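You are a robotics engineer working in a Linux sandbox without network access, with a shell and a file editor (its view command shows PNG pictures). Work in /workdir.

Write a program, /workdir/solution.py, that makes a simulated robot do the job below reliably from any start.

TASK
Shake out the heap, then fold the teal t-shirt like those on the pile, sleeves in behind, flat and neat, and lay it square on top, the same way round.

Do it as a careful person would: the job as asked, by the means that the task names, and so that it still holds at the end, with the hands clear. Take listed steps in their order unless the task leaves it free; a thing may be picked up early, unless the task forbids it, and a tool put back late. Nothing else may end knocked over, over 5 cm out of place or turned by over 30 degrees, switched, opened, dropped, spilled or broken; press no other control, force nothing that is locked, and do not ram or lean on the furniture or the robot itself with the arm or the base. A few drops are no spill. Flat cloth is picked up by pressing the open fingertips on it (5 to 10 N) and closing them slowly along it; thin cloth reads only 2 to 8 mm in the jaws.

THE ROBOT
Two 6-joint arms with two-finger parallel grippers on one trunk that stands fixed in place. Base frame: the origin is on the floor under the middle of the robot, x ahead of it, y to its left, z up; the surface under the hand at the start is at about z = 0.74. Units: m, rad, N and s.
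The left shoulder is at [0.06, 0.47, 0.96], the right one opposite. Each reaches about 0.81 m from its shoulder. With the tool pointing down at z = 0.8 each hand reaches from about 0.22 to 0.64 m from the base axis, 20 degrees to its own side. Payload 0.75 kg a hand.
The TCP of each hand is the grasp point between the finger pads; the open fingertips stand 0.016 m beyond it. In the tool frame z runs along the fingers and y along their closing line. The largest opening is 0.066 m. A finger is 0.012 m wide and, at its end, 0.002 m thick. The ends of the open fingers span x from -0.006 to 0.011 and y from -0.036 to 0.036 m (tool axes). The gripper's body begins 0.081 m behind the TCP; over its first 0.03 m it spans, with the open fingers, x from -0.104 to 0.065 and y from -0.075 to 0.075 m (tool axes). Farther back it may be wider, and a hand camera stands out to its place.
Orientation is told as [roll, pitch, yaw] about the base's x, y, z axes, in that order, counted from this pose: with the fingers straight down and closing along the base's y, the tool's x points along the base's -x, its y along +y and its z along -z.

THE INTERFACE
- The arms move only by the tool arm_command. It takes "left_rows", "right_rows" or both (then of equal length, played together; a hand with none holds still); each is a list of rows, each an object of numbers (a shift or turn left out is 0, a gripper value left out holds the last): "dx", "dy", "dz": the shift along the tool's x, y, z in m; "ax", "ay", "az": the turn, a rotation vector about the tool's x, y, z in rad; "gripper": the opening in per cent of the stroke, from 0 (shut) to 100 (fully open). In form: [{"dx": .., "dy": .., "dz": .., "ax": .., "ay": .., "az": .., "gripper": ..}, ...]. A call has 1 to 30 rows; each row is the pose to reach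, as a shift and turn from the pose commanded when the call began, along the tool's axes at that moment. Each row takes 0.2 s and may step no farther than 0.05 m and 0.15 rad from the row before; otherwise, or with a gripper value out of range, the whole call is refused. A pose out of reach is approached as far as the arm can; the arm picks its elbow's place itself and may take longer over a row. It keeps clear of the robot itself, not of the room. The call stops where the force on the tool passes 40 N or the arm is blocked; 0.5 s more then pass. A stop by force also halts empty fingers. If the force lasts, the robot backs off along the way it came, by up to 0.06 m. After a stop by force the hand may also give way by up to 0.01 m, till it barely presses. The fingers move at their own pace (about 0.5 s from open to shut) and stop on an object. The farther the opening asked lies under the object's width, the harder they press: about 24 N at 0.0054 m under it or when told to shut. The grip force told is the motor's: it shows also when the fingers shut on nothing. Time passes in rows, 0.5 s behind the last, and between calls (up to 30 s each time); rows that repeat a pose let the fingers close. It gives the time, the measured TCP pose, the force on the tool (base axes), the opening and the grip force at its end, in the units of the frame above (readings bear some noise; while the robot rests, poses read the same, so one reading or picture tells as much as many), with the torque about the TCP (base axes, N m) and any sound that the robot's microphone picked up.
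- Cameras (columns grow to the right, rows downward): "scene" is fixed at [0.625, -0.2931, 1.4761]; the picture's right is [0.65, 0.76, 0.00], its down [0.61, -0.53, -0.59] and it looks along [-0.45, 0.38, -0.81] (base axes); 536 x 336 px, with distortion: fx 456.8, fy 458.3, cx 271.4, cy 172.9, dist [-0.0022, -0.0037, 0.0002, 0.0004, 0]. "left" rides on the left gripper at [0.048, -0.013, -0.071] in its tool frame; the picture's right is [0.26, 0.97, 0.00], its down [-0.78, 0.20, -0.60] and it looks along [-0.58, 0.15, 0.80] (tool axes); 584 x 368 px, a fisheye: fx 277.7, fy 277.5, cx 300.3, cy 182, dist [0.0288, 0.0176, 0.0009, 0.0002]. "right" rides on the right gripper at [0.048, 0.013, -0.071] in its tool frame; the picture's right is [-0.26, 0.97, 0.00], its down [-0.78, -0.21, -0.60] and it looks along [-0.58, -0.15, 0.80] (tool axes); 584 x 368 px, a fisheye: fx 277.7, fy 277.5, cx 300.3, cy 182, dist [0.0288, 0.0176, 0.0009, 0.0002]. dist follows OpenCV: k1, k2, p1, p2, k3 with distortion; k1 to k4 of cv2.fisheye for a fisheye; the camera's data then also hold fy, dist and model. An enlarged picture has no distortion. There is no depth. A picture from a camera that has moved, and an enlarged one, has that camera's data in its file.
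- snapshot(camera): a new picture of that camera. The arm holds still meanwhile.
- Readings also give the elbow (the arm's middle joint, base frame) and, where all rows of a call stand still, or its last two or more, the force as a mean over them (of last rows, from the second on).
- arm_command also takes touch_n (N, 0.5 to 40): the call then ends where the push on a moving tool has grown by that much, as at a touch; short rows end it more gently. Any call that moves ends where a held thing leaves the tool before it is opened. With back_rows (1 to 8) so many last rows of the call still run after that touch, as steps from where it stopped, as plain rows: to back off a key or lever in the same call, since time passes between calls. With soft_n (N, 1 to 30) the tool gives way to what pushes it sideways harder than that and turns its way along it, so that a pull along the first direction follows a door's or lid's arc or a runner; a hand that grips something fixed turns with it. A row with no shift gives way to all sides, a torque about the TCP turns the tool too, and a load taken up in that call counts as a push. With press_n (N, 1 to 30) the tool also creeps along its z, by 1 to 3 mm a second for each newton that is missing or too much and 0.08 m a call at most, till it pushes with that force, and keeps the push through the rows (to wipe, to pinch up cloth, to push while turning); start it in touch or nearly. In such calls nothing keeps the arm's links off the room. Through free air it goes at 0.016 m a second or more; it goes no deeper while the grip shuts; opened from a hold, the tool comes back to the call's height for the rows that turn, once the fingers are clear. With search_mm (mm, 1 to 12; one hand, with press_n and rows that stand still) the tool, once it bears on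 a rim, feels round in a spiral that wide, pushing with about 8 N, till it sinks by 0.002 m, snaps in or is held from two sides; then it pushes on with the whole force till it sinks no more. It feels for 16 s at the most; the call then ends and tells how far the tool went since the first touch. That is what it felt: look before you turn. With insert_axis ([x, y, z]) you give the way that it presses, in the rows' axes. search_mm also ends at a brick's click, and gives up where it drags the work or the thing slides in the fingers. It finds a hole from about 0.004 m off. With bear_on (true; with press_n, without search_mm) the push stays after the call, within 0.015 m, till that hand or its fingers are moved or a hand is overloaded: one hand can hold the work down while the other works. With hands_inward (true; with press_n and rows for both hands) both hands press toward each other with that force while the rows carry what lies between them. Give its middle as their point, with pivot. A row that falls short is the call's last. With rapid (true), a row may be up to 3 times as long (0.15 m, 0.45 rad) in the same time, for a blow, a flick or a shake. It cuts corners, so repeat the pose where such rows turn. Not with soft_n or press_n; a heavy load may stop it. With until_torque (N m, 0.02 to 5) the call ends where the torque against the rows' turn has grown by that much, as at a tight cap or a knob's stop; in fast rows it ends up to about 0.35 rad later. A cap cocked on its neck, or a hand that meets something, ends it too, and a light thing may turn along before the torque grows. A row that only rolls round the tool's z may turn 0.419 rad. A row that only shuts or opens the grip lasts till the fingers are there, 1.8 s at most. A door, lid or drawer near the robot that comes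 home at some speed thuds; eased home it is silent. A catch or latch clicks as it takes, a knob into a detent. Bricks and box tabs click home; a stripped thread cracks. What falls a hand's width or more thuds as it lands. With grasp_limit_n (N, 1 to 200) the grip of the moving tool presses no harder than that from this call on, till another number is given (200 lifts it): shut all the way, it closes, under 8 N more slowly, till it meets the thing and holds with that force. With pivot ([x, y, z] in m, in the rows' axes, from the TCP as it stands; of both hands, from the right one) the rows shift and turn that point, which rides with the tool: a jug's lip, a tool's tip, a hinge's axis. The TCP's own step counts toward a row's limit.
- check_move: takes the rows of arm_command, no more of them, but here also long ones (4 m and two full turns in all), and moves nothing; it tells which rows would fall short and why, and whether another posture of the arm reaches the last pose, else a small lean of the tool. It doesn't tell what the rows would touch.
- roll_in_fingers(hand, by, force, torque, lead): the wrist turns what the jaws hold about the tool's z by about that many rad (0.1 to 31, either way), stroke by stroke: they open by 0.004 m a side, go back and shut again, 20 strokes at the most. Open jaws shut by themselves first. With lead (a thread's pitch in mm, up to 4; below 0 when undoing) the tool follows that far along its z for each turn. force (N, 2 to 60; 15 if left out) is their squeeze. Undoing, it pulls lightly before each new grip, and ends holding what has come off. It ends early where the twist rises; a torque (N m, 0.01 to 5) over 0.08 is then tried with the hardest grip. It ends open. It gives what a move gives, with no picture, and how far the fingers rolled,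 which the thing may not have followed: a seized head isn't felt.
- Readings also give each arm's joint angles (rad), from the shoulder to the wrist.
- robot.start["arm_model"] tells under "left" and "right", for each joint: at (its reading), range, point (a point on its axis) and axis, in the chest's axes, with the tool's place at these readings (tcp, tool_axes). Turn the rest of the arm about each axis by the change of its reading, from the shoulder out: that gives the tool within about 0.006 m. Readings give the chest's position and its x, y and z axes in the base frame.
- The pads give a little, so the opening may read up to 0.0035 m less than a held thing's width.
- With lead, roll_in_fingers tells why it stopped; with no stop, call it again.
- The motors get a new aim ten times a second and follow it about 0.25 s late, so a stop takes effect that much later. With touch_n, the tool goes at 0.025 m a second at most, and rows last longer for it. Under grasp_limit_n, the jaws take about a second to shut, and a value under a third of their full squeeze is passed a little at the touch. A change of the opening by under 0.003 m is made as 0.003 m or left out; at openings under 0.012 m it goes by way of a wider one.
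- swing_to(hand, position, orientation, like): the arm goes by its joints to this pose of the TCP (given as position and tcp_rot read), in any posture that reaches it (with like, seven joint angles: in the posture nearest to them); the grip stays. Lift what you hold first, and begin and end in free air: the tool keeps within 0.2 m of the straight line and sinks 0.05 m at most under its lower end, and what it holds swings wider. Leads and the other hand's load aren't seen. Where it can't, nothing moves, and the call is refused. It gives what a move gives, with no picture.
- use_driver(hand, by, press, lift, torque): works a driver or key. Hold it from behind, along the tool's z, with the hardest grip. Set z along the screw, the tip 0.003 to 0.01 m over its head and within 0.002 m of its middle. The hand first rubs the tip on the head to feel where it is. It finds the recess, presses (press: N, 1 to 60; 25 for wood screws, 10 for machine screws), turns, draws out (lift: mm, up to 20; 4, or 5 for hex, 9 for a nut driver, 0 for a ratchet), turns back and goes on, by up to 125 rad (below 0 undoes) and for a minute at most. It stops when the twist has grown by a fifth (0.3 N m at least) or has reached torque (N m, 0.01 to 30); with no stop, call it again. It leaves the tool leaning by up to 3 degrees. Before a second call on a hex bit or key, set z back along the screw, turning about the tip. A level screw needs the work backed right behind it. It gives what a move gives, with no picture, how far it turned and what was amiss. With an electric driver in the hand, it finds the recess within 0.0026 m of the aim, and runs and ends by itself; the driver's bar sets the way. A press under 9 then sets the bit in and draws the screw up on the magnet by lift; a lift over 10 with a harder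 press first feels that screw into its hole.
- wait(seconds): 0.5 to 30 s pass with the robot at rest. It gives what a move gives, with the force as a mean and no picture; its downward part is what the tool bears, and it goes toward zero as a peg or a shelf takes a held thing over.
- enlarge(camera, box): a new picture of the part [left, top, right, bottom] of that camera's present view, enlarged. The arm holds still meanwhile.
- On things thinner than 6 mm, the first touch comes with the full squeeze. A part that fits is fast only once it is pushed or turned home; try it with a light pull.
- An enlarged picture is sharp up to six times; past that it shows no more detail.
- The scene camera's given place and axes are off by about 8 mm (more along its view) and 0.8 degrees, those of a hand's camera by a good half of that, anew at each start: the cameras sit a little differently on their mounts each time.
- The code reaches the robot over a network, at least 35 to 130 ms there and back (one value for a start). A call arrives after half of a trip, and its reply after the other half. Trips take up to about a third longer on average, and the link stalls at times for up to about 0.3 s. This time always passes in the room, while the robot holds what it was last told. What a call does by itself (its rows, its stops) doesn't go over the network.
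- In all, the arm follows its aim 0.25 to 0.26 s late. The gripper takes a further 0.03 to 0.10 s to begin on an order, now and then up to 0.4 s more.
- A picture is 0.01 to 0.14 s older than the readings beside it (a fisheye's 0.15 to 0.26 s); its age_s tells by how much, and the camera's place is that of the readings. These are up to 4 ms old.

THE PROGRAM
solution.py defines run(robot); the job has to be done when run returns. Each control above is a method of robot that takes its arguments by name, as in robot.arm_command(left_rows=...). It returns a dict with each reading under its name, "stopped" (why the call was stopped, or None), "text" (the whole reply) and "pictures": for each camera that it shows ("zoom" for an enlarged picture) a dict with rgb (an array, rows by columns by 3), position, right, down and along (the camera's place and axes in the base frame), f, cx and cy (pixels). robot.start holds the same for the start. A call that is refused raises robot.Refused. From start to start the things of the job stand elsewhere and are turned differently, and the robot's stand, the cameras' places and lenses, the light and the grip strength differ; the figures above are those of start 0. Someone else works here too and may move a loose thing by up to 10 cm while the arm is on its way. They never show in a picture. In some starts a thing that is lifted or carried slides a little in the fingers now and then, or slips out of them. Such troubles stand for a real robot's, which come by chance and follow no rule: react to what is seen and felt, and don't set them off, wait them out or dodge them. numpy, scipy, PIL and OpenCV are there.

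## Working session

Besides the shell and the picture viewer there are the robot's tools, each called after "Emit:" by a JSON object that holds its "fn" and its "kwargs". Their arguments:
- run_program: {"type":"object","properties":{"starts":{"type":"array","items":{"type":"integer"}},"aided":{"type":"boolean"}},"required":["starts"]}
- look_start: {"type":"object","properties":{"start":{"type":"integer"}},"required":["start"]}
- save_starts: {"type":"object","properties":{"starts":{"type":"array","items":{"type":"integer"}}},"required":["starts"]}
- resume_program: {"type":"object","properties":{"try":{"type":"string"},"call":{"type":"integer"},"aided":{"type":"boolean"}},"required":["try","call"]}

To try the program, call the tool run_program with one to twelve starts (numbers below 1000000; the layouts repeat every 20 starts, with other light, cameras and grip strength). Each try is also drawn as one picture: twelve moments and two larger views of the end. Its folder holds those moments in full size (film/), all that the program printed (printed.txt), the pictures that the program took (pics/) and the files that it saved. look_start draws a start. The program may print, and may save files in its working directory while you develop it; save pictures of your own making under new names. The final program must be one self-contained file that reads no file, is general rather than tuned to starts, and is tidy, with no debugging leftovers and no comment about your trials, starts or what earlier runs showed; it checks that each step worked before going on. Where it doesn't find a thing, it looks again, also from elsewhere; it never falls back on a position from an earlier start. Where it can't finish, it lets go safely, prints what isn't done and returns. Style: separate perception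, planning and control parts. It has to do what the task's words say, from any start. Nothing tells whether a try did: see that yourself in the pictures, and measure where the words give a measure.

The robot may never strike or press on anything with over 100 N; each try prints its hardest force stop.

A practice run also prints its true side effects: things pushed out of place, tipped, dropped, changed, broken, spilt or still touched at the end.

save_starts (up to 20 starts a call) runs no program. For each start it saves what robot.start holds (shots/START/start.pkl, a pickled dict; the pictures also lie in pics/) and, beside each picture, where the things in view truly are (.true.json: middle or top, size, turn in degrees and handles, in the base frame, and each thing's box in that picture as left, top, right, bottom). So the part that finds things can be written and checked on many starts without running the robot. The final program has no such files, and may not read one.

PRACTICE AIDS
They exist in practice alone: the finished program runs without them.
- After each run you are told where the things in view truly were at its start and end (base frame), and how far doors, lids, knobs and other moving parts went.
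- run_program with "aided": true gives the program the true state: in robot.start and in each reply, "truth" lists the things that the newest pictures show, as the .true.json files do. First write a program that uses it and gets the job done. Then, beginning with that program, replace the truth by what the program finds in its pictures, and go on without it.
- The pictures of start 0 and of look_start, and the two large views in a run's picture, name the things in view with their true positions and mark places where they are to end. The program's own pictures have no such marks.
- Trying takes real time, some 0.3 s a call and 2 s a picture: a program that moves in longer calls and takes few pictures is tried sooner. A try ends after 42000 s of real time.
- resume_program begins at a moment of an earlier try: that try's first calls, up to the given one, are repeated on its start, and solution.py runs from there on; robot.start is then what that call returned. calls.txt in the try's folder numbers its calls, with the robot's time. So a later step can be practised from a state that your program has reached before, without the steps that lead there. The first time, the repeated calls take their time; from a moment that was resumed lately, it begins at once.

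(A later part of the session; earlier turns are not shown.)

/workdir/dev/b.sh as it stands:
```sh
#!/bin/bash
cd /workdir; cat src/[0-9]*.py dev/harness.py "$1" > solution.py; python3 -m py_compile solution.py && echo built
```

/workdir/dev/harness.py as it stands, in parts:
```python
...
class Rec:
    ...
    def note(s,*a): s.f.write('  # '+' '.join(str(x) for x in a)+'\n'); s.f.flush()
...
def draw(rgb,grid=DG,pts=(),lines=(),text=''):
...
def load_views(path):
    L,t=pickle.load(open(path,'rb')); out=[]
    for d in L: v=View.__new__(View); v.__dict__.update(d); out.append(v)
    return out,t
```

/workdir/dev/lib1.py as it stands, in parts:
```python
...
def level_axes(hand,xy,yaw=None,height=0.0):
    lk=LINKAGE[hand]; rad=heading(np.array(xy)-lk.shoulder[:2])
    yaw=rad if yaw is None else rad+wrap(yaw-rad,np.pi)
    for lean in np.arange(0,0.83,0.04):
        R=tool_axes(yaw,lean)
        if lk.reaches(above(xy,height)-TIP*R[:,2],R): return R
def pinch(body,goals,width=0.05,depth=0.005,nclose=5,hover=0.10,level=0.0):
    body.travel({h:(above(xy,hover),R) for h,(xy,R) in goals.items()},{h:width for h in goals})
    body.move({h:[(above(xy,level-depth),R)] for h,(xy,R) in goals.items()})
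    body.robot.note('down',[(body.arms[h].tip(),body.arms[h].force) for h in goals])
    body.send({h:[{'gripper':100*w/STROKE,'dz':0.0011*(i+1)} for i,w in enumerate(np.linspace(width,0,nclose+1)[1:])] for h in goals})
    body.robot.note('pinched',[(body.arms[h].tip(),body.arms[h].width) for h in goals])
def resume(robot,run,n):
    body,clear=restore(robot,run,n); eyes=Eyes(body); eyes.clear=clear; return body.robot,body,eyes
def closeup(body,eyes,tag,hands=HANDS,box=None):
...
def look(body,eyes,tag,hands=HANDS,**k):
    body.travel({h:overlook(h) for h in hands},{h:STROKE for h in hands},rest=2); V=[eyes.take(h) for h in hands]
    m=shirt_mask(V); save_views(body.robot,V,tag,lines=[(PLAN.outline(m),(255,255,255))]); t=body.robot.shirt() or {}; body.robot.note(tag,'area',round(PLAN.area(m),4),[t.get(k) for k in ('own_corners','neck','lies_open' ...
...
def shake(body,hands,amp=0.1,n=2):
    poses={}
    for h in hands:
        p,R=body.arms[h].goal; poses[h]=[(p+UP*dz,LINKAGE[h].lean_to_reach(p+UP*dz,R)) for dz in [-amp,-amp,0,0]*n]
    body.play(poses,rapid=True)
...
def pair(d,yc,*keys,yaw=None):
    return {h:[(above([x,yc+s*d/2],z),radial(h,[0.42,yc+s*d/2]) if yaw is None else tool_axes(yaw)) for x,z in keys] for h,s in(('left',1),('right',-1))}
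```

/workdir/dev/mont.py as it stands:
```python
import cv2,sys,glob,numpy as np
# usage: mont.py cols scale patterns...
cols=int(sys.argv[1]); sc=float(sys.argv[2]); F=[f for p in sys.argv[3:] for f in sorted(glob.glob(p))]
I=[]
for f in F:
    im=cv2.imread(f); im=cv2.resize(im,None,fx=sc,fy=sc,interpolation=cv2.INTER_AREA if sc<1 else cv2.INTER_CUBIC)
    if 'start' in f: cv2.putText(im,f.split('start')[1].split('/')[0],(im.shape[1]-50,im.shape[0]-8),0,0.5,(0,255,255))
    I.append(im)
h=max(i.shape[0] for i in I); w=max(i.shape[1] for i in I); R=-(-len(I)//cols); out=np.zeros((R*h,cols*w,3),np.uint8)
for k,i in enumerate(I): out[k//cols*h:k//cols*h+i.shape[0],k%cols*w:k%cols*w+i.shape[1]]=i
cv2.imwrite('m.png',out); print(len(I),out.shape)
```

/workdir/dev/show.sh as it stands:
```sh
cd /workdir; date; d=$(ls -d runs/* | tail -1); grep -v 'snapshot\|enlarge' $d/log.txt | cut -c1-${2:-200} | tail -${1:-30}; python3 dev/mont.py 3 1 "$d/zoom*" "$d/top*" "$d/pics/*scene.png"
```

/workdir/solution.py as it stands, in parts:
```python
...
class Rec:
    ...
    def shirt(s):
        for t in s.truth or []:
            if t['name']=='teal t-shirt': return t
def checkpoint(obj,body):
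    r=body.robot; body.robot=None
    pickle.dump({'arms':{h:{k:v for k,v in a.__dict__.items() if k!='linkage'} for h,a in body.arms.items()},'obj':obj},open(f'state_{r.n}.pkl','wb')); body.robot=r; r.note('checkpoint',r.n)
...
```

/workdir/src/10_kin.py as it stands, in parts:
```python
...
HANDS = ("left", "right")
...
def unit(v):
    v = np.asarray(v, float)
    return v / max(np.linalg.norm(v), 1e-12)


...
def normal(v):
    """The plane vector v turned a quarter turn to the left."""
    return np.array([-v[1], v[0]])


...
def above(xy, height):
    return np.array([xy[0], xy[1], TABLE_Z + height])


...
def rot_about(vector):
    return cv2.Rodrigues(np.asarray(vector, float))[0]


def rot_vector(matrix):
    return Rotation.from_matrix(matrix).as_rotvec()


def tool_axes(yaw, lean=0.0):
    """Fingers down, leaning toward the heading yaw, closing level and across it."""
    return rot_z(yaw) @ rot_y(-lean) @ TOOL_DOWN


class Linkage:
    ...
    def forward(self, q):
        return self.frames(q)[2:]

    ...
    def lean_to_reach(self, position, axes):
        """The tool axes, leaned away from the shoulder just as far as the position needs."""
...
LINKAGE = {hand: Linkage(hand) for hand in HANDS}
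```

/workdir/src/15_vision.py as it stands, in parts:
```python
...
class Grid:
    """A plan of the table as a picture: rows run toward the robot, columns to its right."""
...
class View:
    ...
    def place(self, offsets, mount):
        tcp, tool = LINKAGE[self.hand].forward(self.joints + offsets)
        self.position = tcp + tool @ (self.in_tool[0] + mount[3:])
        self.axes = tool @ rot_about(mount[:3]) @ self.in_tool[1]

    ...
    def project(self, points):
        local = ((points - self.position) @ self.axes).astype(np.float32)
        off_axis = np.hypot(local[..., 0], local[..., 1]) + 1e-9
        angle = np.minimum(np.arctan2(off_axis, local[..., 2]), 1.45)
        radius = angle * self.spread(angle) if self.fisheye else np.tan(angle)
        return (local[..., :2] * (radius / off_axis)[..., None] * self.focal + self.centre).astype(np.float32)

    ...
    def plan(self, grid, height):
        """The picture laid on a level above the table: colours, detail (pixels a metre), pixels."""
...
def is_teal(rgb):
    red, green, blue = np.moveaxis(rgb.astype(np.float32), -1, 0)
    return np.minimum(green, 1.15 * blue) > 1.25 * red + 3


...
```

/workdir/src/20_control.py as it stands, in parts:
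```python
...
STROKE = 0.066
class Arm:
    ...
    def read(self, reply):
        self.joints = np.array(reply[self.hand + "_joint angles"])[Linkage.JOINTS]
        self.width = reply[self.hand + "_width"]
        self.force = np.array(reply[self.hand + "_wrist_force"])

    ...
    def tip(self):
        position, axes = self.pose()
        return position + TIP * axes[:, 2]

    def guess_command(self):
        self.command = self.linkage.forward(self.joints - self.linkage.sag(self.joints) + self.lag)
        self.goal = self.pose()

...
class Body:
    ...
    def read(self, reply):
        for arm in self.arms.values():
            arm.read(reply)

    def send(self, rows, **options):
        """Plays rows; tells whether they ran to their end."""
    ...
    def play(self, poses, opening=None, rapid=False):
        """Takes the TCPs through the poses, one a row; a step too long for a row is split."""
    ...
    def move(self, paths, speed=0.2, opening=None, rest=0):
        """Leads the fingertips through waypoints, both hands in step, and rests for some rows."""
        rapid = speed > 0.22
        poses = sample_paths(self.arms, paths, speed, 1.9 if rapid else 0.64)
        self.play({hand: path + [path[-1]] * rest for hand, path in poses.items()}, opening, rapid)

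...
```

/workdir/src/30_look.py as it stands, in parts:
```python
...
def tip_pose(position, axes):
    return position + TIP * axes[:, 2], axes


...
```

View /workdir/m.png

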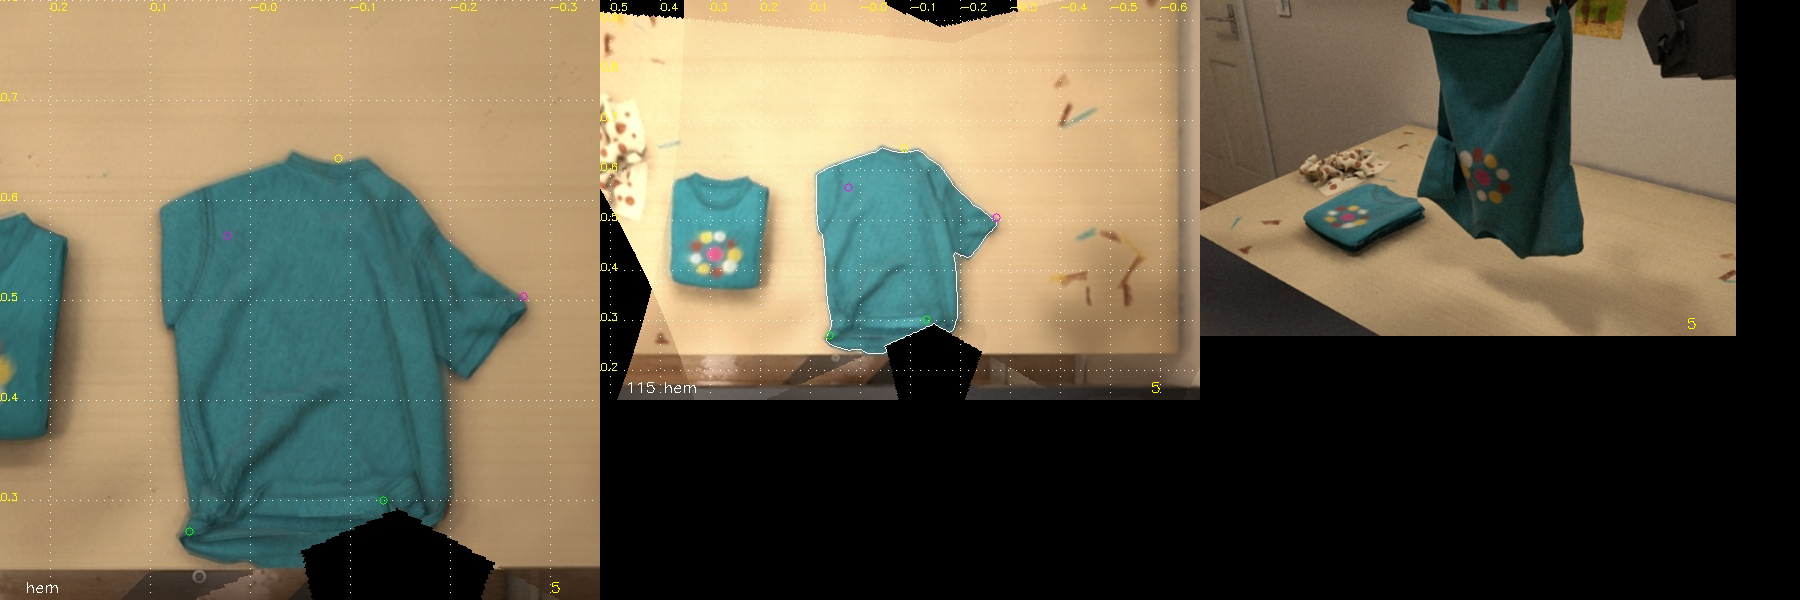

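```bash
cd /workdir; cat > dev/ld.py <<'E'
import sys,glob
src=''.join(open(f).read() for f in sorted(glob.glob('/workdir/src/[0-9]*.py')))+open('/workdir/dev/harness.py').read()
exec(compile(src,'all','exec'))
def enhance(rgb,s=12,k=5):
    g=np.log(rgb[...,1].astype(np.float32)+rgb[...,2]+8); m=is_teal(rgb).astype(np.float32)
    mean=cv2.GaussianBlur(g*m,(0,0),s)/(cv2.GaussianBlur(m,(0,0),s)+1e-3)
    e=np.clip(128+255*k*(g-mean)*0.5,0,255).astype(np.uint8)
    return np.where(m[...,None]>0,e[...,None],rgb)
E
python3 - <<'E'
exec(open('/workdir/dev/ld.py').read())
V,t=load_views('runs/009_start5/views_119_zhem.pkl')
print([ (v.rgb.shape,v.focal,v.position) for v in V])
g=Grid((0.22,0.68),(-0.3,0.14),0.0006)
out=[draw(enhance(v.plan(g,0.004)[0],20),g) for v in V]
cv2.imwrite('m.png',np.hstack(out))
E
ls runs/006_start*/ runs/007_start5 runs/008_start5; cat runs/009_start5/log.txt | cut -c1-260; cat dev/e.py | tail -12
```

```text
[((584, 584, 3), array([576.3, 576.3]), array([0.242, 0.109, 1.462])), ((584, 584, 3), array([558.6, 558.6]), array([ 0.237, -0.228,  1.472]))]
runs/006_start10/:
calls.txt
film
film.png
log.pkl
log.txt
pics
printed.txt
solution.py
state_42.pkl
state_54.pkl
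state_66.pkl
state_77.pkl
top_042_heap.jpg
top_054_laid0.jpg
top_066_laid1.jpg
top_077_two.jpg
views_042_heap.pkl
views_054_laid0.pkl
views_066_laid1.pkl
views_077_two.pkl

runs/006_start16/:
calls.txt
film
film.png
log.pkl
log.txt
pics
printed.txt
solution.py
state_42.pkl
state_54.pkl
state_66.pkl
top_042_heap.jpg
top_054_laid0.jpg
top_066_laid1.jpg
views_042_heap.pkl
views_054_laid0.pkl
views_066_laid1.pkl

runs/006_start5/:
calls.txt
film
film.png
log.pkl
log.txt
pics
printed.txt
solution.py
state_42.pkl
state_54.pkl
state_66.pkl
state_77.pkl
top_042_heap.jpg
top_054_laid0.jpg
top_066_laid1.jpg
top_077_two.jpg
views_042_heap.pkl
views_054_laid0.pkl
views_066_laid1.pkl
views_077_two.pkl

runs/006_start7/:
calls.txt
film
film.png
log.pkl
log.txt
pics
printed.txt
solution.py
state_42.pkl
state_54.pkl
state_66.pkl
state_77.pkl
top_042_heap.jpg
top_054_laid0.jpg
top_066_laid1.jpg
top_077_two.jpg
views_042_heap.pkl
views_054_laid0.pkl
views_066_laid1.pkl
views_077_two.pkl

runs/007_start5:
calls.txt
film
film.png
log.pkl
log.txt
pics
printed.txt
solution.py
state_92.pkl
top_088_side.jpg
views_088_side.pkl
views_092_zside.pkl
zoom_092_side.jpg

runs/008_start5:
calls.txt
film
film.png
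log.pkl
log.txt
pics
printed.txt
solution.py
top_101_p1.jpg
views_101_p1.pkl
102 wait t=182.1 real=1 seconds=0.5 
103 arm_command t=184.1 real=1 rapid=True | l n=7 [0.5549, 0.0618, 0.8529] F=[-4.1, 4.7, 0.6] w=0.0398 
104 arm_command t=186.1 real=1 rapid=True | l n=7 [0.5553, 0.0613, 0.853] F=[-1.8, 1.5, -0.1] w=0.0398 | r n=7 [0.3534, 0.0659, 0.8523] F=[0.2, 0.8, 0.1] w=0.0398 
105 arm_command t=187.3 real=3  | l n=3 [0.5565, 0.0593, 0.7601] F=[-5.1, 3.9, 10.3] w=0.0398 | r n=3 [0.3558, 0.0741, 0.7617] F=[-3.2, -4.7, 10.8] w=0.0398 
  # down [(array([0.558, 0.061, 0.743]), array([-5.1,  3.9, 10.3])), (array([0.366, 0.078, 0.747]), array([-3.2, -4.7, 10.8]))]
106 arm_command t=188.9 real=15  | l n=5 [0.5579, 0.0533, 0.7599] F=[-5.1, 4.3, 12.8] w=0.0042 | r n=5 [0.3602, 0.0774, 0.7615] F=[-2.0, -4.7, 12.9] w=0.0064 
  # pinched [(array([0.56 , 0.054, 0.744]), 0.0042), (array([0.37 , 0.082, 0.748]), 0.0064)]
107 arm_command t=190.9 real=17 rapid=True | l n=7 [0.4151, 0.0549, 1.2215] F=[0.8, -2.5, 0.5] w=0.0042 | r n=7 [0.4164, -0.1544, 1.2275] F=[1.6, 1.0, 0.1] w=0.0056 
108 arm_command t=192.0 real=7 touch_n=4 STOP=stopped in row 1 (right hand): the force on the tool changed by as much as was asked; the commanded pose now lies on the row's line, as far along as the tool got | l n=4 [0.4131, 0.056, 1.2228] F=[-3.5, 3.3, -3.9] 
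  # span 0.20102290918344262
109 arm_command t=193.8 real=13 rapid=True | l n=4 [0.4159, 0.0535, 1.2172] F=[-3.5, 4.0, -4.6] w=0.0042 | r n=4 [0.4186, -0.1524, 1.2211] F=[-3.6, -2.6, -4.1] w=0.0056 
110 snapshot t=193.8 real=1 camera=scene 
  # [[0.437, -0.129, 1.201], [0.412, 0.059, 1.212], [0.425, 0.015, 0.9], [0.438, -0.193, 0.91]]
111 arm_command t=197.0 real=22 rapid=True | l n=12 [0.2825, 0.0428, 0.7776] F=[-0.1, -1.0, -0.2] w=0.0042 | r n=12 [0.2819, -0.1443, 0.7781] F=[0.7, 1.0, 1.0] w=0.0056 
112 arm_command t=198.2 real=9  | l n=1 [0.2824, 0.0433, 0.7762] F=[0.0, -0.5, 2.1] w=0.0661 | r n=1 [0.2806, -0.1455, 0.7753] F=[0.5, 1.4, -1.0] w=0.0661 
113 arm_command t=200.5 real=7 rapid=True | l n=9 [0.2726, 0.0813, 1.3849] F=[-0.9, 1.4, -2.7] w=0.0661 | r n=9 [0.2701, -0.2255, 1.3963] F=[-0.4, -0.5, -4.0] w=0.0661 
114 snapshot t=200.5 real=1 camera=left 
115 snapshot t=200.5 real=1 camera=right 
  # hem area 0.1043 [[[0.3, -0.133, 0.765], [0.269, 0.061, 0.762], [0.565, 0.023, 0.741], [0.504, -0.273, 0.744]], [0.642, -0.089, 0.742], 0.74, 0.779]
116 snapshot t=200.5 real=1 camera=left 
117 enlarge t=200.5 real=1 camera=left box=[183, 89, 425, 327] 2.08 times; it has an f, cx and cy of its own
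118 snapshot t=200.5 real=1 camera=right 
119 enlarge t=200.5 real=1 camera=right box=[151, 26, 394, 262] 2.01 times; it has an f, cx and cy of its own
  # checkpoint 119
def pair(d,yc,*keys,yaw=None):
    return {h:[(above([x,yc+s*d/2],z),radial(h,[0.42,yc+s*d/2]) if yaw is None else tool_axes(yaw)) for x,z in keys] for h,s in(('left',1),('right',-1))}
def run(robot):
    r,body,eyes=resume(robot,'007_start5',92); r.n=101
    body.read(r.wait(seconds=0.5))
    for h in HANDS: body.arms[h].guess_command()
    a=np.array([0.365,0.07]); b=np.array([0.555,0.06])
    body.travel({'left':(above(b,0.1),level_axes('left',b))},{'left':0.04})
    pinch(body,{'left':(b,level_axes('left',b)),'right':(a,tool_axes(1.1,0.6))},0.04)
    body.move(pair(0.21,-0.05,(0.42,0.48)),0.4); d=stretch(body,0.14); shake(body,HANDS,n=1); r.snapshot(camera='scene'); r.note(r.shirt()['own_corners'])
    body.move(pair(d,-0.05,(0.6,0.42),(0.6,0.37),(0.28,0.02)),0.3); body.grip(HANDS,STROKE)
    V,m=look(body,eyes,'hem'); closeup(body,eyes,'hem',box=(0.2,0.8,-0.35,0.25)); checkpoint(eyes.clear,body)
```

View /workdir/m.png

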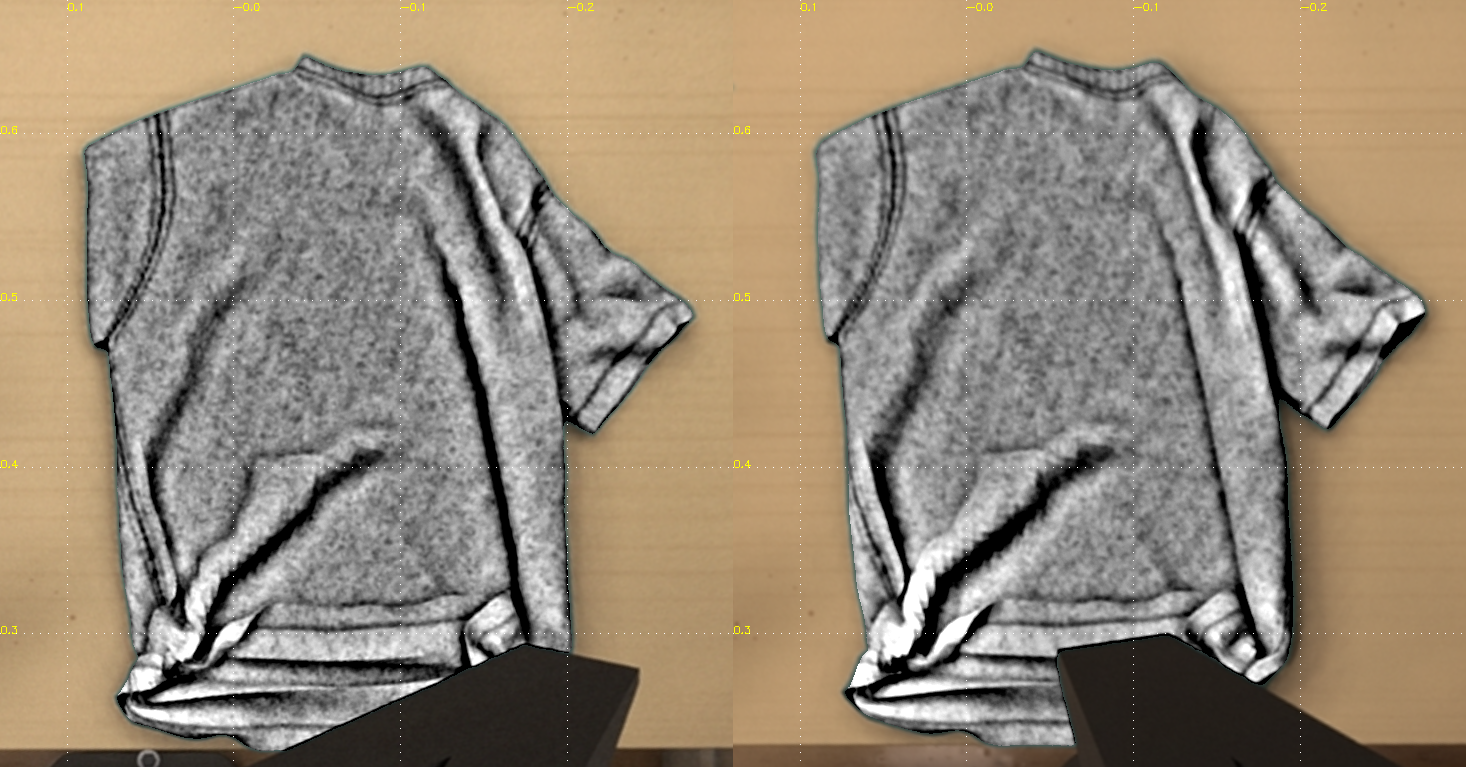

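```bash
cd /workdir; cat >> dev/lib1.py <<'E'
def unpinch(body,goals,width=0.04,depth=0.003,n=4,level=0.0):
    body.move({h:[(above(xy,level-depth),R)] for h,(xy,R) in goals.items()},0.1)
    body.robot.note('set down',[(body.arms[h].tip(),body.arms[h].force) for h in goals])
    body.send({h:[{'gripper':100*w/STROKE,'dz':0.0011*((i+1)%2)} for i,w in enumerate(np.linspace(0,width,n+1)[1:])] for h in goals})
    body.move({h:[(above(xy,level+0.08),R)] for h,(xy,R) in goals.items()},0.2)
def stretch(body,most=0.12,force=4,pre=0.016):
    a,b=[body.arms[h].goal for h in HANDS]; u=unit((a[0]-b[0])*[1,1,0]); rows={}
    body.play({h:[(body.arms[h].goal[0]+u*s*pre/2,body.arms[h].goal[1])]*2 for h,s in (('left',1),('right',-1))})
    for h,s in (('left',1),('right',-1)):
        d=body.arms[h].command[1].T@u*s*most/2; rows[h]=[dict(dx=float(d[0]*k/4),dy=float(d[1]*k/4),dz=float(d[2]*k/4)) for k in (1,2,3,4)]
    body.send(rows,touch_n=force)
    for h in HANDS: body.arms[h].guess_command()
    d=np.linalg.norm(body.arms['left'].tip()-body.arms['right'].tip()); body.robot.note('span',d); return d
def overlook(hand):
    position, yaw = {"left": ([0.33, 0.16, 1.38], -1.2), "right": ([0.33, -0.28, 1.38], 1.2)}[hand]
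    return tip_pose(np.array(position), LINKAGE[hand].lean_to_reach(np.array(position), tool_axes(yaw)))
E
python3 - <<'E'
exec(open('/workdir/dev/ld.py').read())
V,t=load_views('runs/009_start5/views_115_hem.pkl')
cv2.imwrite('m.png',np.hstack([v.rgb[...,::-1] for v in V]))
for v in V: print(v.joints, v.position, v.axes[:,2])
E
cat dev/choose_views.py
```

```text
[ 1.073  0.127  0.506 -0.009  1.504  2.574] [0.242 0.109 1.462] [ 0.332 -0.222 -0.917]
[ 0.885 -0.049  0.503 -0.04   1.866  2.482] [ 0.237 -0.228  1.472] [ 0.336 -0.003 -0.942]
import sys; sys.path.insert(0,'dev')
from cal1 import *
exec(open('src/10_kin.py').read())
s,V=load('runs/004_start16'); fm={h:fmask(V,h) for h in SH}
pickle.dump(fm,open('dev/fm.pkl','wb'))
p0={h:s['pictures'][h] for h in SH}
def cam(h,p,R):
    q=q6(s[h+'_joint angles']); a,F=fk(h,q); D=R@F.T; pic=p0[h]
    return withpose(pic,p+D@(pic['position']-a),D@Rc(pic))
def cover(h,p,R,Gs):
    uv=project(cam(h,p,R),Gs).astype(np.float32); return cv2.remap(fm[h],uv[...,0],uv[...,1],cv2.INTER_NEAREST)>0
if __name__=='__main__':
    xs=np.arange(0.2,0.82,0.02); ys=np.arange(-0.56,0.16,0.02); Gs=np.stack([*np.meshgrid(xs,ys,indexing='ij')],-1); Gs=np.dstack([Gs,np.full(Gs.shape[:2],0.74)])
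    rng=np.random.default_rng(0)
    for h in SH:
        res=[]
        for i in range(60000):
            p=np.array([rng.uniform(0.2,0.7),rng.uniform(-0.5,0.3),rng.uniform(1.1,1.6)])
            yaw=rng.uniform(-3.1,3.1); R=LINKAGE[h].lean_to_reach(p,tool_axes(yaw))
            if not LINKAGE[h].reaches(p,R): continue
            c=cam(h,p,R); d=Gs-c['position']; ob=np.hypot(d[...,0],d[...,1])/-d[...,2]
            cv=cover(h,p,R,Gs); res.append(((cv/(1+0.5*ob**2)).mean(),cv.mean(),*p,yaw,np.arccos(-R[2,2]),*c['position']))
        res=np.array(sorted(res,reverse=True)); print(h); print(res[:8]); 
        rad=np.arctan2(res[:,3]-SH[h][1],res[:,2]-0.06); print(res[np.abs(res[:,5]-rad)<0.9][:5])
```

View /workdir/m.png

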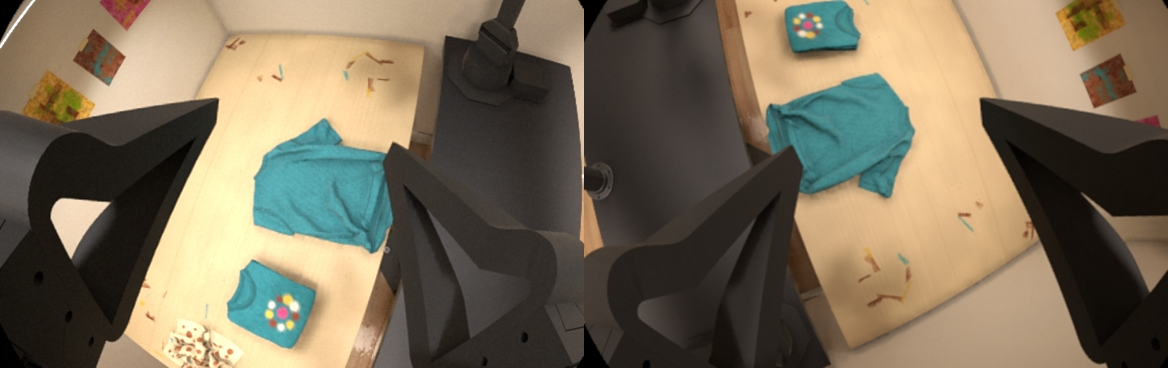

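```bash
cd /workdir; cat > dev/choose_views.py <<'E'
exec(open('/workdir/dev/ld.py').read())
V,t=load_views('runs/009_start5/views_115_hem.pkl')
G=Grid((0.22,0.76),(-0.42,0.22),0.02); rng=np.random.default_rng(0)
G2=Grid((0.22,0.8),(-0.6,0.45),0.03)
for v in V:
    v.clear=cv2.erode(v.clear,np.ones((15,15),np.uint8),borderValue=0)
    lk=LINKAGE[v.hand]; res=[]
    def score(q):
        v.joints=q; v.place(np.zeros(6),np.zeros(6)); p,R=lk.forward(q)
        if (v.hand=='left' and p[1]<0.06) or (v.hand=='right' and p[1]>-0.2) or p[2]<1.1: return -1,0,0
        out=[]
        for g in (G,G2):
            P=np.dstack([g.xy,np.full(g.shape,0.745)]); seen=cv2.remap(v.clear,v.project(P),None,cv2.INTER_NEAREST); d=P-v.position
            out+=[seen.mean(),(np.hypot(d[...,0],d[...,1])/-d[...,2]).mean()]
        return 3*out[0]+0.5*out[2]-0.6*out[1]-0.03*abs(q[5])-0.05*abs(q[3]),out,p
    for i in range(30000):
        q=rng.uniform([0.2,-0.6,0.5,-1.5,0.3,-2.8],[1.4,0.8,1.6,1.5,2.05,2.8]); res.append((score(q)[0],q))
    res.sort(key=lambda a:-a[0])
    for s,q in res[:6]:
        for i in range(1500):
            q2=np.clip(q+rng.normal(size=6)*0.04,[0.2,-0.6,0.52,-1.5,0.3,-2.8],[1.4,0.8,1.6,1.5,2.05,2.8]); s2=score(q2)[0]
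            if s2>s: s,q=s2,q2
        print(v.hand,round(s,3),q,np.round(score(q)[1],2),score(q)[2],v.position)
E
time python3 dev/choose_views.py
```

```text
left 3.02 [0.475 0.007 0.533 0.739 1.661 2.305] [1.   0.57 0.94 0.62] [0.295 0.198 1.426] [0.276 0.237 1.502]
left 3.007 [ 0.466 -0.091  0.717  0.779  1.59   2.184] [1.   0.59 0.93 0.64] [0.284 0.2   1.421] [0.263 0.242 1.495]
left 3.031 [ 0.787 -0.118  0.703  0.421  1.557  2.347] [1.   0.59 0.95 0.66] [0.245 0.169 1.417] [0.22  0.203 1.493]
left 3.009 [ 0.526 -0.218  0.806  0.652  1.607  2.234] [1.   0.63 0.97 0.68] [0.248 0.22  1.421] [0.224 0.257 1.497]
left 3.043 [ 0.863 -0.02   0.52   0.337  1.637  2.421] [1.   0.57 0.95 0.65] [0.242 0.156 1.423] [0.217 0.188 1.5  ]
left 3.041 [ 1.115 -0.124  0.671  0.056  1.548  2.552] [1.   0.61 0.97 0.68] [0.204 0.15  1.422] [0.176 0.181 1.498]
right 3.092 [ 1.079 -0.227  0.762  0.002  1.686  2.542] [1.   0.54 0.99 0.66] [ 0.203 -0.203  1.403] [ 0.174 -0.219  1.483]
right 3.102 [ 0.672 -0.041  0.52   0.46   1.763  2.381] [1.   0.47 0.96 0.6 ] [ 0.26  -0.2    1.414] [ 0.237 -0.225  1.494]
right 3.104 [ 1.016 -0.109  0.532  0.045  1.815  2.555] [1.   0.52 0.99 0.64] [ 0.214 -0.205  1.415] [ 0.187 -0.22   1.496]
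right 3.105 [ 0.708 -0.079  0.52   0.364  1.805  2.45 ] [1.   0.48 0.98 0.61] [ 0.249 -0.217  1.416] [ 0.226 -0.237  1.497]
right 3.08 [ 0.88  -0.297  0.933  0.226  1.54   2.457] [1.   0.53 0.96 0.65] [ 0.222 -0.204  1.395] [ 0.195 -0.228  1.474]
right 3.102 [ 1.016 -0.134  0.541  0.064  1.783  2.557] [1.   0.52 0.99 0.64] [ 0.208 -0.208  1.425] [ 0.18  -0.228  1.505]
real	0m13.300s
user	0m13.403s
sys	0m0.076s
```

```bash
cd /workdir; python3 - <<'E'
s=open('dev/lib1.py').read(); s=s[:s.index('def overlook')]; open('dev/lib1.py','w').write(s)
s=open('src/30_look.py').read(); s=s[:s.index('def overlook')]+'''def overlook(hand):
    """A pose from which the hand's camera sees the work area between the open fingers."""
    joints = {"left": [0.475, 0.007, 0.533, 0.739, 1.661, 2.305],
              "right": [0.672, -0.041, 0.52, 0.46, 1.763, 2.381]}[hand]
    return tip_pose(*LINKAGE[hand].forward(np.array(joints)))
'''; open('src/30_look.py','w').write(s)
E
cat dev/lib1.py > dev/e.py; cat >> dev/e.py <<'E'
def run(robot):
    r,body,eyes=resume(robot,'009_start5',119)
    a=np.array([0.598,0.04]); b=np.array([0.558,-0.174])
    pinch(body,{'left':(a,level_axes('left',a,-0.9)),'right':(b,level_axes('right',b,0.6))},0.035)
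    body.move(pair(0.21,-0.06,(0.42,0.46)),0.4); d=stretch(body,0.10); shake(body,HANDS,n=2); r.snapshot(camera='scene'); r.note(r.shirt()['own_corners'])
    body.move(pair(d,-0.06,(0.25,0.40),(0.25,0.33),(0.36,0.25),(0.62,0.02)),0.3)
    g={h:(np.array([0.63,-0.06+s*d/2]),level_axes(h,np.array([0.63,-0.06+s*d/2]))) for h,s in (('left',1),('right',-1))}
    unpinch(body,g,0.04)
    V,m=look(body,eyes,'sh'); closeup(body,eyes,'sh',box=(0.2,0.75,-0.35,0.25)); checkpoint(eyes.clear,body)
E
dev/b.sh dev/e.py; python3 - <<'E'
exec(open('/workdir/solution.py').read())
for h,p,y in (('left',[0.598,0.04],-0.9),('right',[0.558,-0.174],0.6),('left',[0.63,0.05],None),('right',[0.63,-0.17],None)): R=level_axes(h,p,y); print(None if R is None else np.degrees(np.arccos(-R[2,2])))
E
```

```text
built
29.79380534680281
0.0
36.66929888837268
16.04281826366306
```

Emit:
{"fn": "resume_program", "kwargs": {"try": "009_start5", "call": 119, "aided": true}}

```text
start 5: the program ran to its end; ended at 224 s after 19 calls; force stops 0; side effects: none; picture: runs/010_start5/film.png
truly, at the start (base frame, m): teal t-shirt middle [0.475, -0.086, 0.771], its own corners (two of the hem, then the upper outer ends) [[0.466, -0.126, 0.741], [0.447, -0.076, 0.742], [0.463, 0.034, 0.741], [0.531, -0.123, 0.741]], the middle of its top edge [0.475, -0.062, 0.783], 20% lying open; folded teal t-shirt middle [0.475, 0.277, 0.771], turned -94.0 degrees; folded teal t-shirt middle [0.485, 0.276, 0.75], turned -97.0 degrees
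truly, at the end (base frame, m): teal t-shirt middle [0.486, -0.068, 0.745], its own corners (two of the hem, then the upper outer ends) [[0.267, -0.198, 0.747], [0.261, 0.062, 0.753], [0.575, 0.082, 0.741], [0.563, -0.241, 0.748]], the middle of its top edge [0.681, -0.063, 0.742], 88% lying open
```

```bash
cd /workdir; dev/show.sh 30 230
```

```text
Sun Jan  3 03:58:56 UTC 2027
120 arm_command t=203.2 real=1 rapid=True | l n=7 [0.5958, 0.0474, 0.8525] F=[-3.7, 3.5, -0.3] w=0.035 | r n=7 [0.5611, -0.1715, 0.8635] F=[1.6, 0.9, 0.3] w=0.035 
121 arm_command t=204.4 real=3  | l n=3 [0.6015, 0.0403, 0.7617] F=[-5.0, 3.6, 4.5] w=0.035 | r n=3 [0.5628, -0.1699, 0.7587] F=[1.6, 1.4, 2.5] w=0.035 
  # down [(array([0.606, 0.038, 0.746]), array([-5. ,  3.6,  4.5])), (array([ 0.561, -0.17 ,  0.742]), array([1.6, 1.4, 2.5]))]
122 arm_command t=206.1 real=13  | l n=5 [0.606, 0.0347, 0.7613] F=[1.6, -1.5, 7.7] w=0.0031 | r n=5 [0.5627, -0.1671, 0.7579] F=[-5.3, -1.9, 9.4] w=0.0039 
  # pinched [(array([0.61 , 0.031, 0.746]), 0.0031), (array([ 0.561, -0.167,  0.741]), 0.0039)]
123 arm_command t=208.3 real=13 rapid=True | l n=7 [0.4185, 0.0489, 1.2095] F=[3.8, -3.8, 3.9] w=0.0031 | r n=7 [0.4182, -0.1676, 1.2134] F=[4.2, 2.6, 3.9] w=0.0031 
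124 arm_command t=209.2 real=6  | l n=2 [0.4184, 0.0562, 1.2089] F=[3.1, -3.9, 2.5] w=0.0031 | r n=2 [0.417, -0.1749, 1.2132] F=[4.0, 4.1, 4.6] w=0.0031 
125 arm_command t=211.7 real=14 touch_n=4 STOP=stopped in row 4 (right hand): the force on the tool changed by as much as was asked; the commanded pose now lies on the row's line, as far along as the tool got | l n=4 [0.4033, 0.07
  # span 0.26094311582440155
126 arm_command t=214.3 real=14 rapid=True | l n=8 [0.4095, 0.075, 1.2026] F=[-3.0, 1.0, -3.8] w=0.0031 | r n=8 [0.4145, -0.1918, 1.2066] F=[-3.5, 0.2, -4.3] w=0.0031 
  # [[0.332, -0.186, 0.839], [0.366, 0.04, 0.815], [0.447, 0.094, 1.103], [0.447, -0.246, 1.107]]
128 arm_command t=217.6 real=18 rapid=True | l n=13 [0.6137, 0.0673, 0.7846] F=[-0.7, -1.1, 0.3] w=0.0028 | r n=13 [0.618, -0.1897, 0.7842] F=[-5.2, -0.5, 0.6] w=0.0031 
129 arm_command t=218.5 real=8  | l n=2 [0.624, 0.0653, 0.7622] F=[0.7, -2.7, 1.3] w=0.0028 | r n=2 [0.6285, -0.1879, 0.7598] F=[2.1, 3.1, 5.8] w=0.0031 
  # set down [(array([0.63 , 0.064, 0.746]), array([ 0.7, -2.7,  1.3])), (array([ 0.631, -0.188,  0.743]), array([2.1, 3.1, 5.8]))]
130 arm_command t=219.9 real=11  | l n=4 [0.6306, 0.0727, 0.7618] F=[2.3, -2.0, 4.6] w=0.0403 | r n=4 [0.6321, -0.1968, 0.7595] F=[0.2, -0.5, 1.9] w=0.04 
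131 arm_command t=221.1 real=6  | l n=3 [0.6273, 0.0759, 0.8365] F=[-0.2, -0.1, -1.4] w=0.0403 | r n=3 [0.6312, -0.1984, 0.8387] F=[-0.6, -0.3, -1.5] w=0.04 
132 arm_command t=223.7 real=2 rapid=True | l n=10 [0.2911, 0.201, 1.4322] F=[-0.8, -0.2, -3.2] w=0.0661 | r n=10 [0.2578, -0.206, 1.4163] F=[0.6, 1.0, 1.6] w=0.0661 
  # sh area 0.1293 [[[0.267, -0.198, 0.747], [0.261, 0.062, 0.753], [0.575, 0.082, 0.741], [0.563, -0.241, 0.748]], [0.681, -0.063, 0.742], 0.88, 0.771]
  # checkpoint 138
3 (550, 1800, 3)
```

View /workdir/m.png

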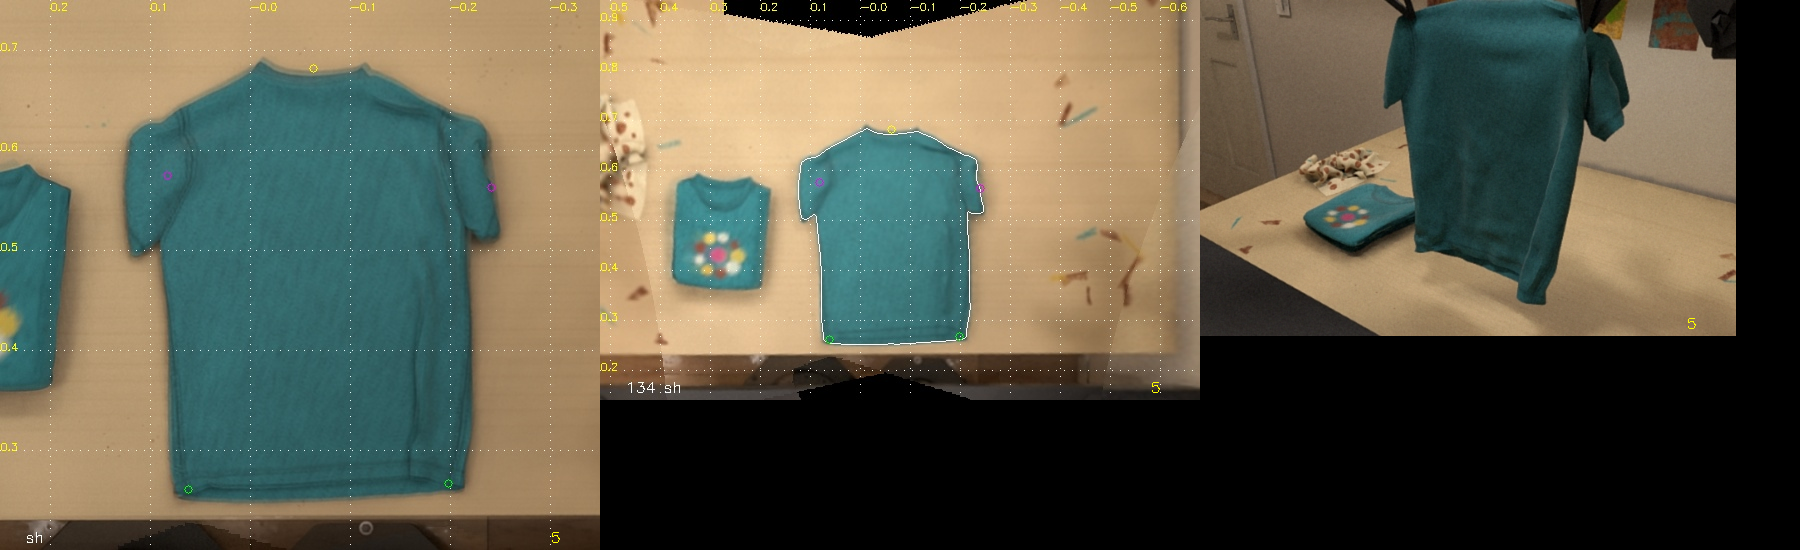

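```bash
cd /workdir; cat >> dev/lib1.py <<'E'
def fold(body,moves,width=0.035,rise=0.9,speed=0.15,level=0.006,yaws={}):
    G={h:(np.array(a),level_axes(h,a,yaws.get(h))) for h,(a,b) in moves.items()}
    E={h:(np.array(b),level_axes(h,b,yaws.get(h))) for h,(a,b) in moves.items()}
    pinch(body,G,width,hover=0.06)
    P={}
    for h in moves:
        a,b=G[h][0],E[h][0]; rad=np.linalg.norm(b-a)/2
        P[h]=[(above((a+b)/2+(a-b)/2*np.cos(t),0.004+level*t/np.pi+rise*rad*np.sin(t)),G[h][1]@rot_about(rot_vector(G[h][1].T@E[h][1])*t/np.pi)) for t in np.linspace(0,np.pi,9)[1:-1]]
    body.move(P,speed); unpinch(body,E,width,level=level)
E
cat dev/lib1.py > dev/e.py; cat >> dev/e.py <<'E'
def run(robot):
    r,body,eyes=resume(robot,'010_start5',138); B=(0.22,0.72,-0.3,0.2)
    fold(body,{'left':((0.28,-0.2),(0.28,-0.115)),'right':((0.565,-0.228),(0.565,-0.08))})
    V,m=look(body,eyes,'f1'); closeup(body,eyes,'f1',box=B); checkpoint(eyes.clear,body)
    fold(body,{'right':((0.275,0.062),(0.275,-0.02)),'left':((0.565,0.108),(0.565,-0.054))})
    V,m=look(body,eyes,'f2'); closeup(body,eyes,'f2',box=B); checkpoint(eyes.clear,body)
E
dev/b.sh dev/e.py; cat > dev/show.sh <<'E'
cd /workdir; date; d=$(ls -d runs/* | tail -1); grep -v 'snapshot\|enlarge' $d/log.txt | cut -c1-${2:-200} | tail -${1:-30}
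python3 - $d <<'P'
exec(open('/workdir/dev/ld.py').read())
import os
d=sys.argv[1]
for f in sorted(glob.glob(d+'/zoom_*.jpg')):
    im=cv2.imread(f); cv2.imwrite(f.replace('zoom_','enh_'),enhance(im[...,::-1],14,3)[...,::-1])
P
python3 dev/mont.py ${3:-3} 1 "$d/enh*" "$d/pics/*scene.png" "$d/side*"
E
```

```text
built
```

Emit:
{"fn": "resume_program", "kwargs": {"try": "010_start5", "call": 138, "aided": true}}

```text
start 5: the program crashed; ended at 243 s after 17 calls; force stops 0; side effects: paint tee is still touched; picture: runs/011_start5/film.png
truly, at the start (base frame, m): teal t-shirt middle [0.475, -0.086, 0.771], its own corners (two of the hem, then the upper outer ends) [[0.466, -0.126, 0.741], [0.447, -0.076, 0.742], [0.463, 0.034, 0.741], [0.531, -0.123, 0.741]], the middle of its top edge [0.475, -0.062, 0.783], 20% lying open; folded teal t-shirt middle [0.475, 0.277, 0.771], turned -94.0 degrees; folded teal t-shirt middle [0.485, 0.276, 0.75], turned -97.0 degrees
truly, at the end (base frame, m): teal t-shirt middle [0.484, -0.047, 0.747], its own corners (two of the hem, then the upper outer ends) [[0.278, -0.104, 0.763], [0.276, 0.049, 0.741], [0.579, 0.079, 0.741], [0.559, -0.114, 0.765]], the middle of its top edge [0.683, -0.066, 0.742], 69% lying open; folded teal t-shirt middle [0.475, 0.277, 0.771], turned -94.0 degrees; folded teal t-shirt middle [0.485, 0.276, 0.75], turned -97.0 degrees; spotted cloth middle [0.632, 0.521, 0.755], its own corners [[0.768, 0.591, 0.741], [0.553, 0.601, 0.741], [0.505, 0.443, 0.741], [0.748, 0.454, 0.742]], 38% lying open
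Traceback (most recent call last):
  File "solution.py", line 713, in run
    fold(body,{'right':((0.275,0.062),(0.275,-0.02)),'left':((0.565,0.108),(0.565,-0.054))})
    ~~~~^^^^^^^^^^^^^^^^^^^^^^^^^^^^^^^^^^^^^^^^^^^^^^^^^^^^^^^^^^^^^^^^^^^^^^^^^^^^^^^^^^^^
  File "solution.py", line 707, in fold
    P[h]=[(above((a+b)/2+(a-b)/2*np.cos(t),0.004+level*t/np.pi+rise*rad*np.sin(t)),G[h][1]@rot_about(rot_vector(G[h][1].T@E[h][1])*t/np.pi)) for t in np.linspace(0,np.pi,9)[1:-1]]
                                                                                                                ~~~~~~~~~^~~~~~~~
ValueError: matmul: Input operand 1 does not have enough dimensions (has 0, gufunc core with signature (n?,k),(k,m?)->(n?,m?) requires 1)
```

```bash
cd /workdir; dev/show.sh 30 230
```

```text
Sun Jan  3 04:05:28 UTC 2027
139 arm_command t=226.8 real=2 rapid=True | l n=9 [0.2721, -0.1947, 0.8204] F=[-0.1, -0.9, 0.8] w=0.035 | r n=9 [0.5703, -0.2348, 0.8235] F=[1.3, 0.9, 0.5] w=0.035 
140 arm_command t=227.8 real=4  | l n=2 [0.2773, -0.1989, 0.7634] F=[-1.9, 6.2, 6.4] w=0.035 | r n=2 [0.5722, -0.2338, 0.7611] F=[-0.2, 0.8, 4.5] w=0.035 
  # down [(array([ 0.283, -0.204,  0.749]), array([-1.9,  6.2,  6.4])), (array([ 0.571, -0.234,  0.745]), array([-0.2,  0.8,  4.5]))]
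141 arm_command t=229.3 real=23  | l n=5 [0.2812, -0.2034, 0.7636] F=[-2.2, 6.3, 6.0] w=0.0062 | r n=5 [0.5736, -0.2319, 0.7602] F=[-3.2, -0.6, 8.6] w=0.002 
  # pinched [(array([ 0.286, -0.209,  0.748]), 0.0062), (array([ 0.572, -0.232,  0.744]), 0.002)]
142 arm_command t=231.3 real=26  | l n=7 [0.2844, -0.1215, 0.7825] F=[-2.4, 5.9, 0.9] w=0.0028 | r n=7 [0.567, -0.0922, 0.7916] F=[-5.4, -4.0, -0.2] w=0.002 
143 arm_command t=232.4 real=14  | l n=2 [0.2853, -0.1228, 0.7694] F=[-2.5, 5.8, 5.9] w=0.0028 | r n=2 [0.5701, -0.0862, 0.7634] F=[1.0, 0.3, 3.7] w=0.002 
  # set down [(array([ 0.287, -0.122,  0.753]), array([-2.5,  5.8,  5.9])), (array([ 0.573, -0.086,  0.747]), array([1. , 0.3, 3.7]))]
144 arm_command t=233.8 real=21  | l n=4 [0.2858, -0.1224, 0.7643] F=[-1.5, 0.3, 4.7] w=0.0347 | r n=4 [0.5671, -0.0825, 0.762] F=[-3.2, -2.0, 4.3] w=0.0353 
145 arm_command t=235.0 real=13  | l n=3 [0.2849, -0.1177, 0.8382] F=[-0.7, -0.3, -1.2] w=0.0347 | r n=3 [0.5647, -0.0845, 0.8383] F=[-0.9, 0.3, -0.9] w=0.0353 
146 arm_command t=237.6 real=5 rapid=True | l n=10 [0.2918, 0.1988, 1.4279] F=[1.7, -1.7, 4.7] w=0.0658 | r n=10 [0.2586, -0.2061, 1.4095] F=[0.8, -0.1, -1.9] w=0.0661 
  # f1 area 0.101 [[[0.282, -0.11, 0.763], [0.261, 0.052, 0.753], [0.575, 0.081, 0.741], [0.566, -0.121, 0.765]], [0.686, -0.07, 0.742], 0.69, 0.776]
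  # checkpoint 152
153 arm_command t=240.7 real=2 rapid=True | l n=8 [0.5668, 0.1054, 0.8135] F=[-0.7, -0.5, 0.6] w=0.0347 | r n=8 [0.281, 0.0607, 0.8154] F=[-0.3, 0.5, 1.3] w=0.035 
154 arm_command t=241.8 real=5  | l n=2 [0.5713, 0.1029, 0.7611] F=[-6.0, 4.8, 8.6] w=0.0347 | r n=2 [0.2814, 0.0629, 0.7581] F=[-1.6, -4.4, 10.0] w=0.035 
  # down [(array([0.281, 0.062, 0.741]), array([-1.6, -4.4, 10. ])), (array([0.572, 0.104, 0.744]), array([-6. ,  4.8,  8.6]))]
155 arm_command t=243.4 real=21  | l n=5 [0.5716, 0.097, 0.7608] F=[-3.2, 0.8, 11.7] w=0.0059 | r n=5 [0.2825, 0.0657, 0.7577] F=[-3.6, -6.5, 13.9] w=0.0034 
  # pinched [(array([0.282, 0.064, 0.741]), 0.0034), (array([0.573, 0.098, 0.745]), 0.0059)]
1 (500, 1500, 3)
```

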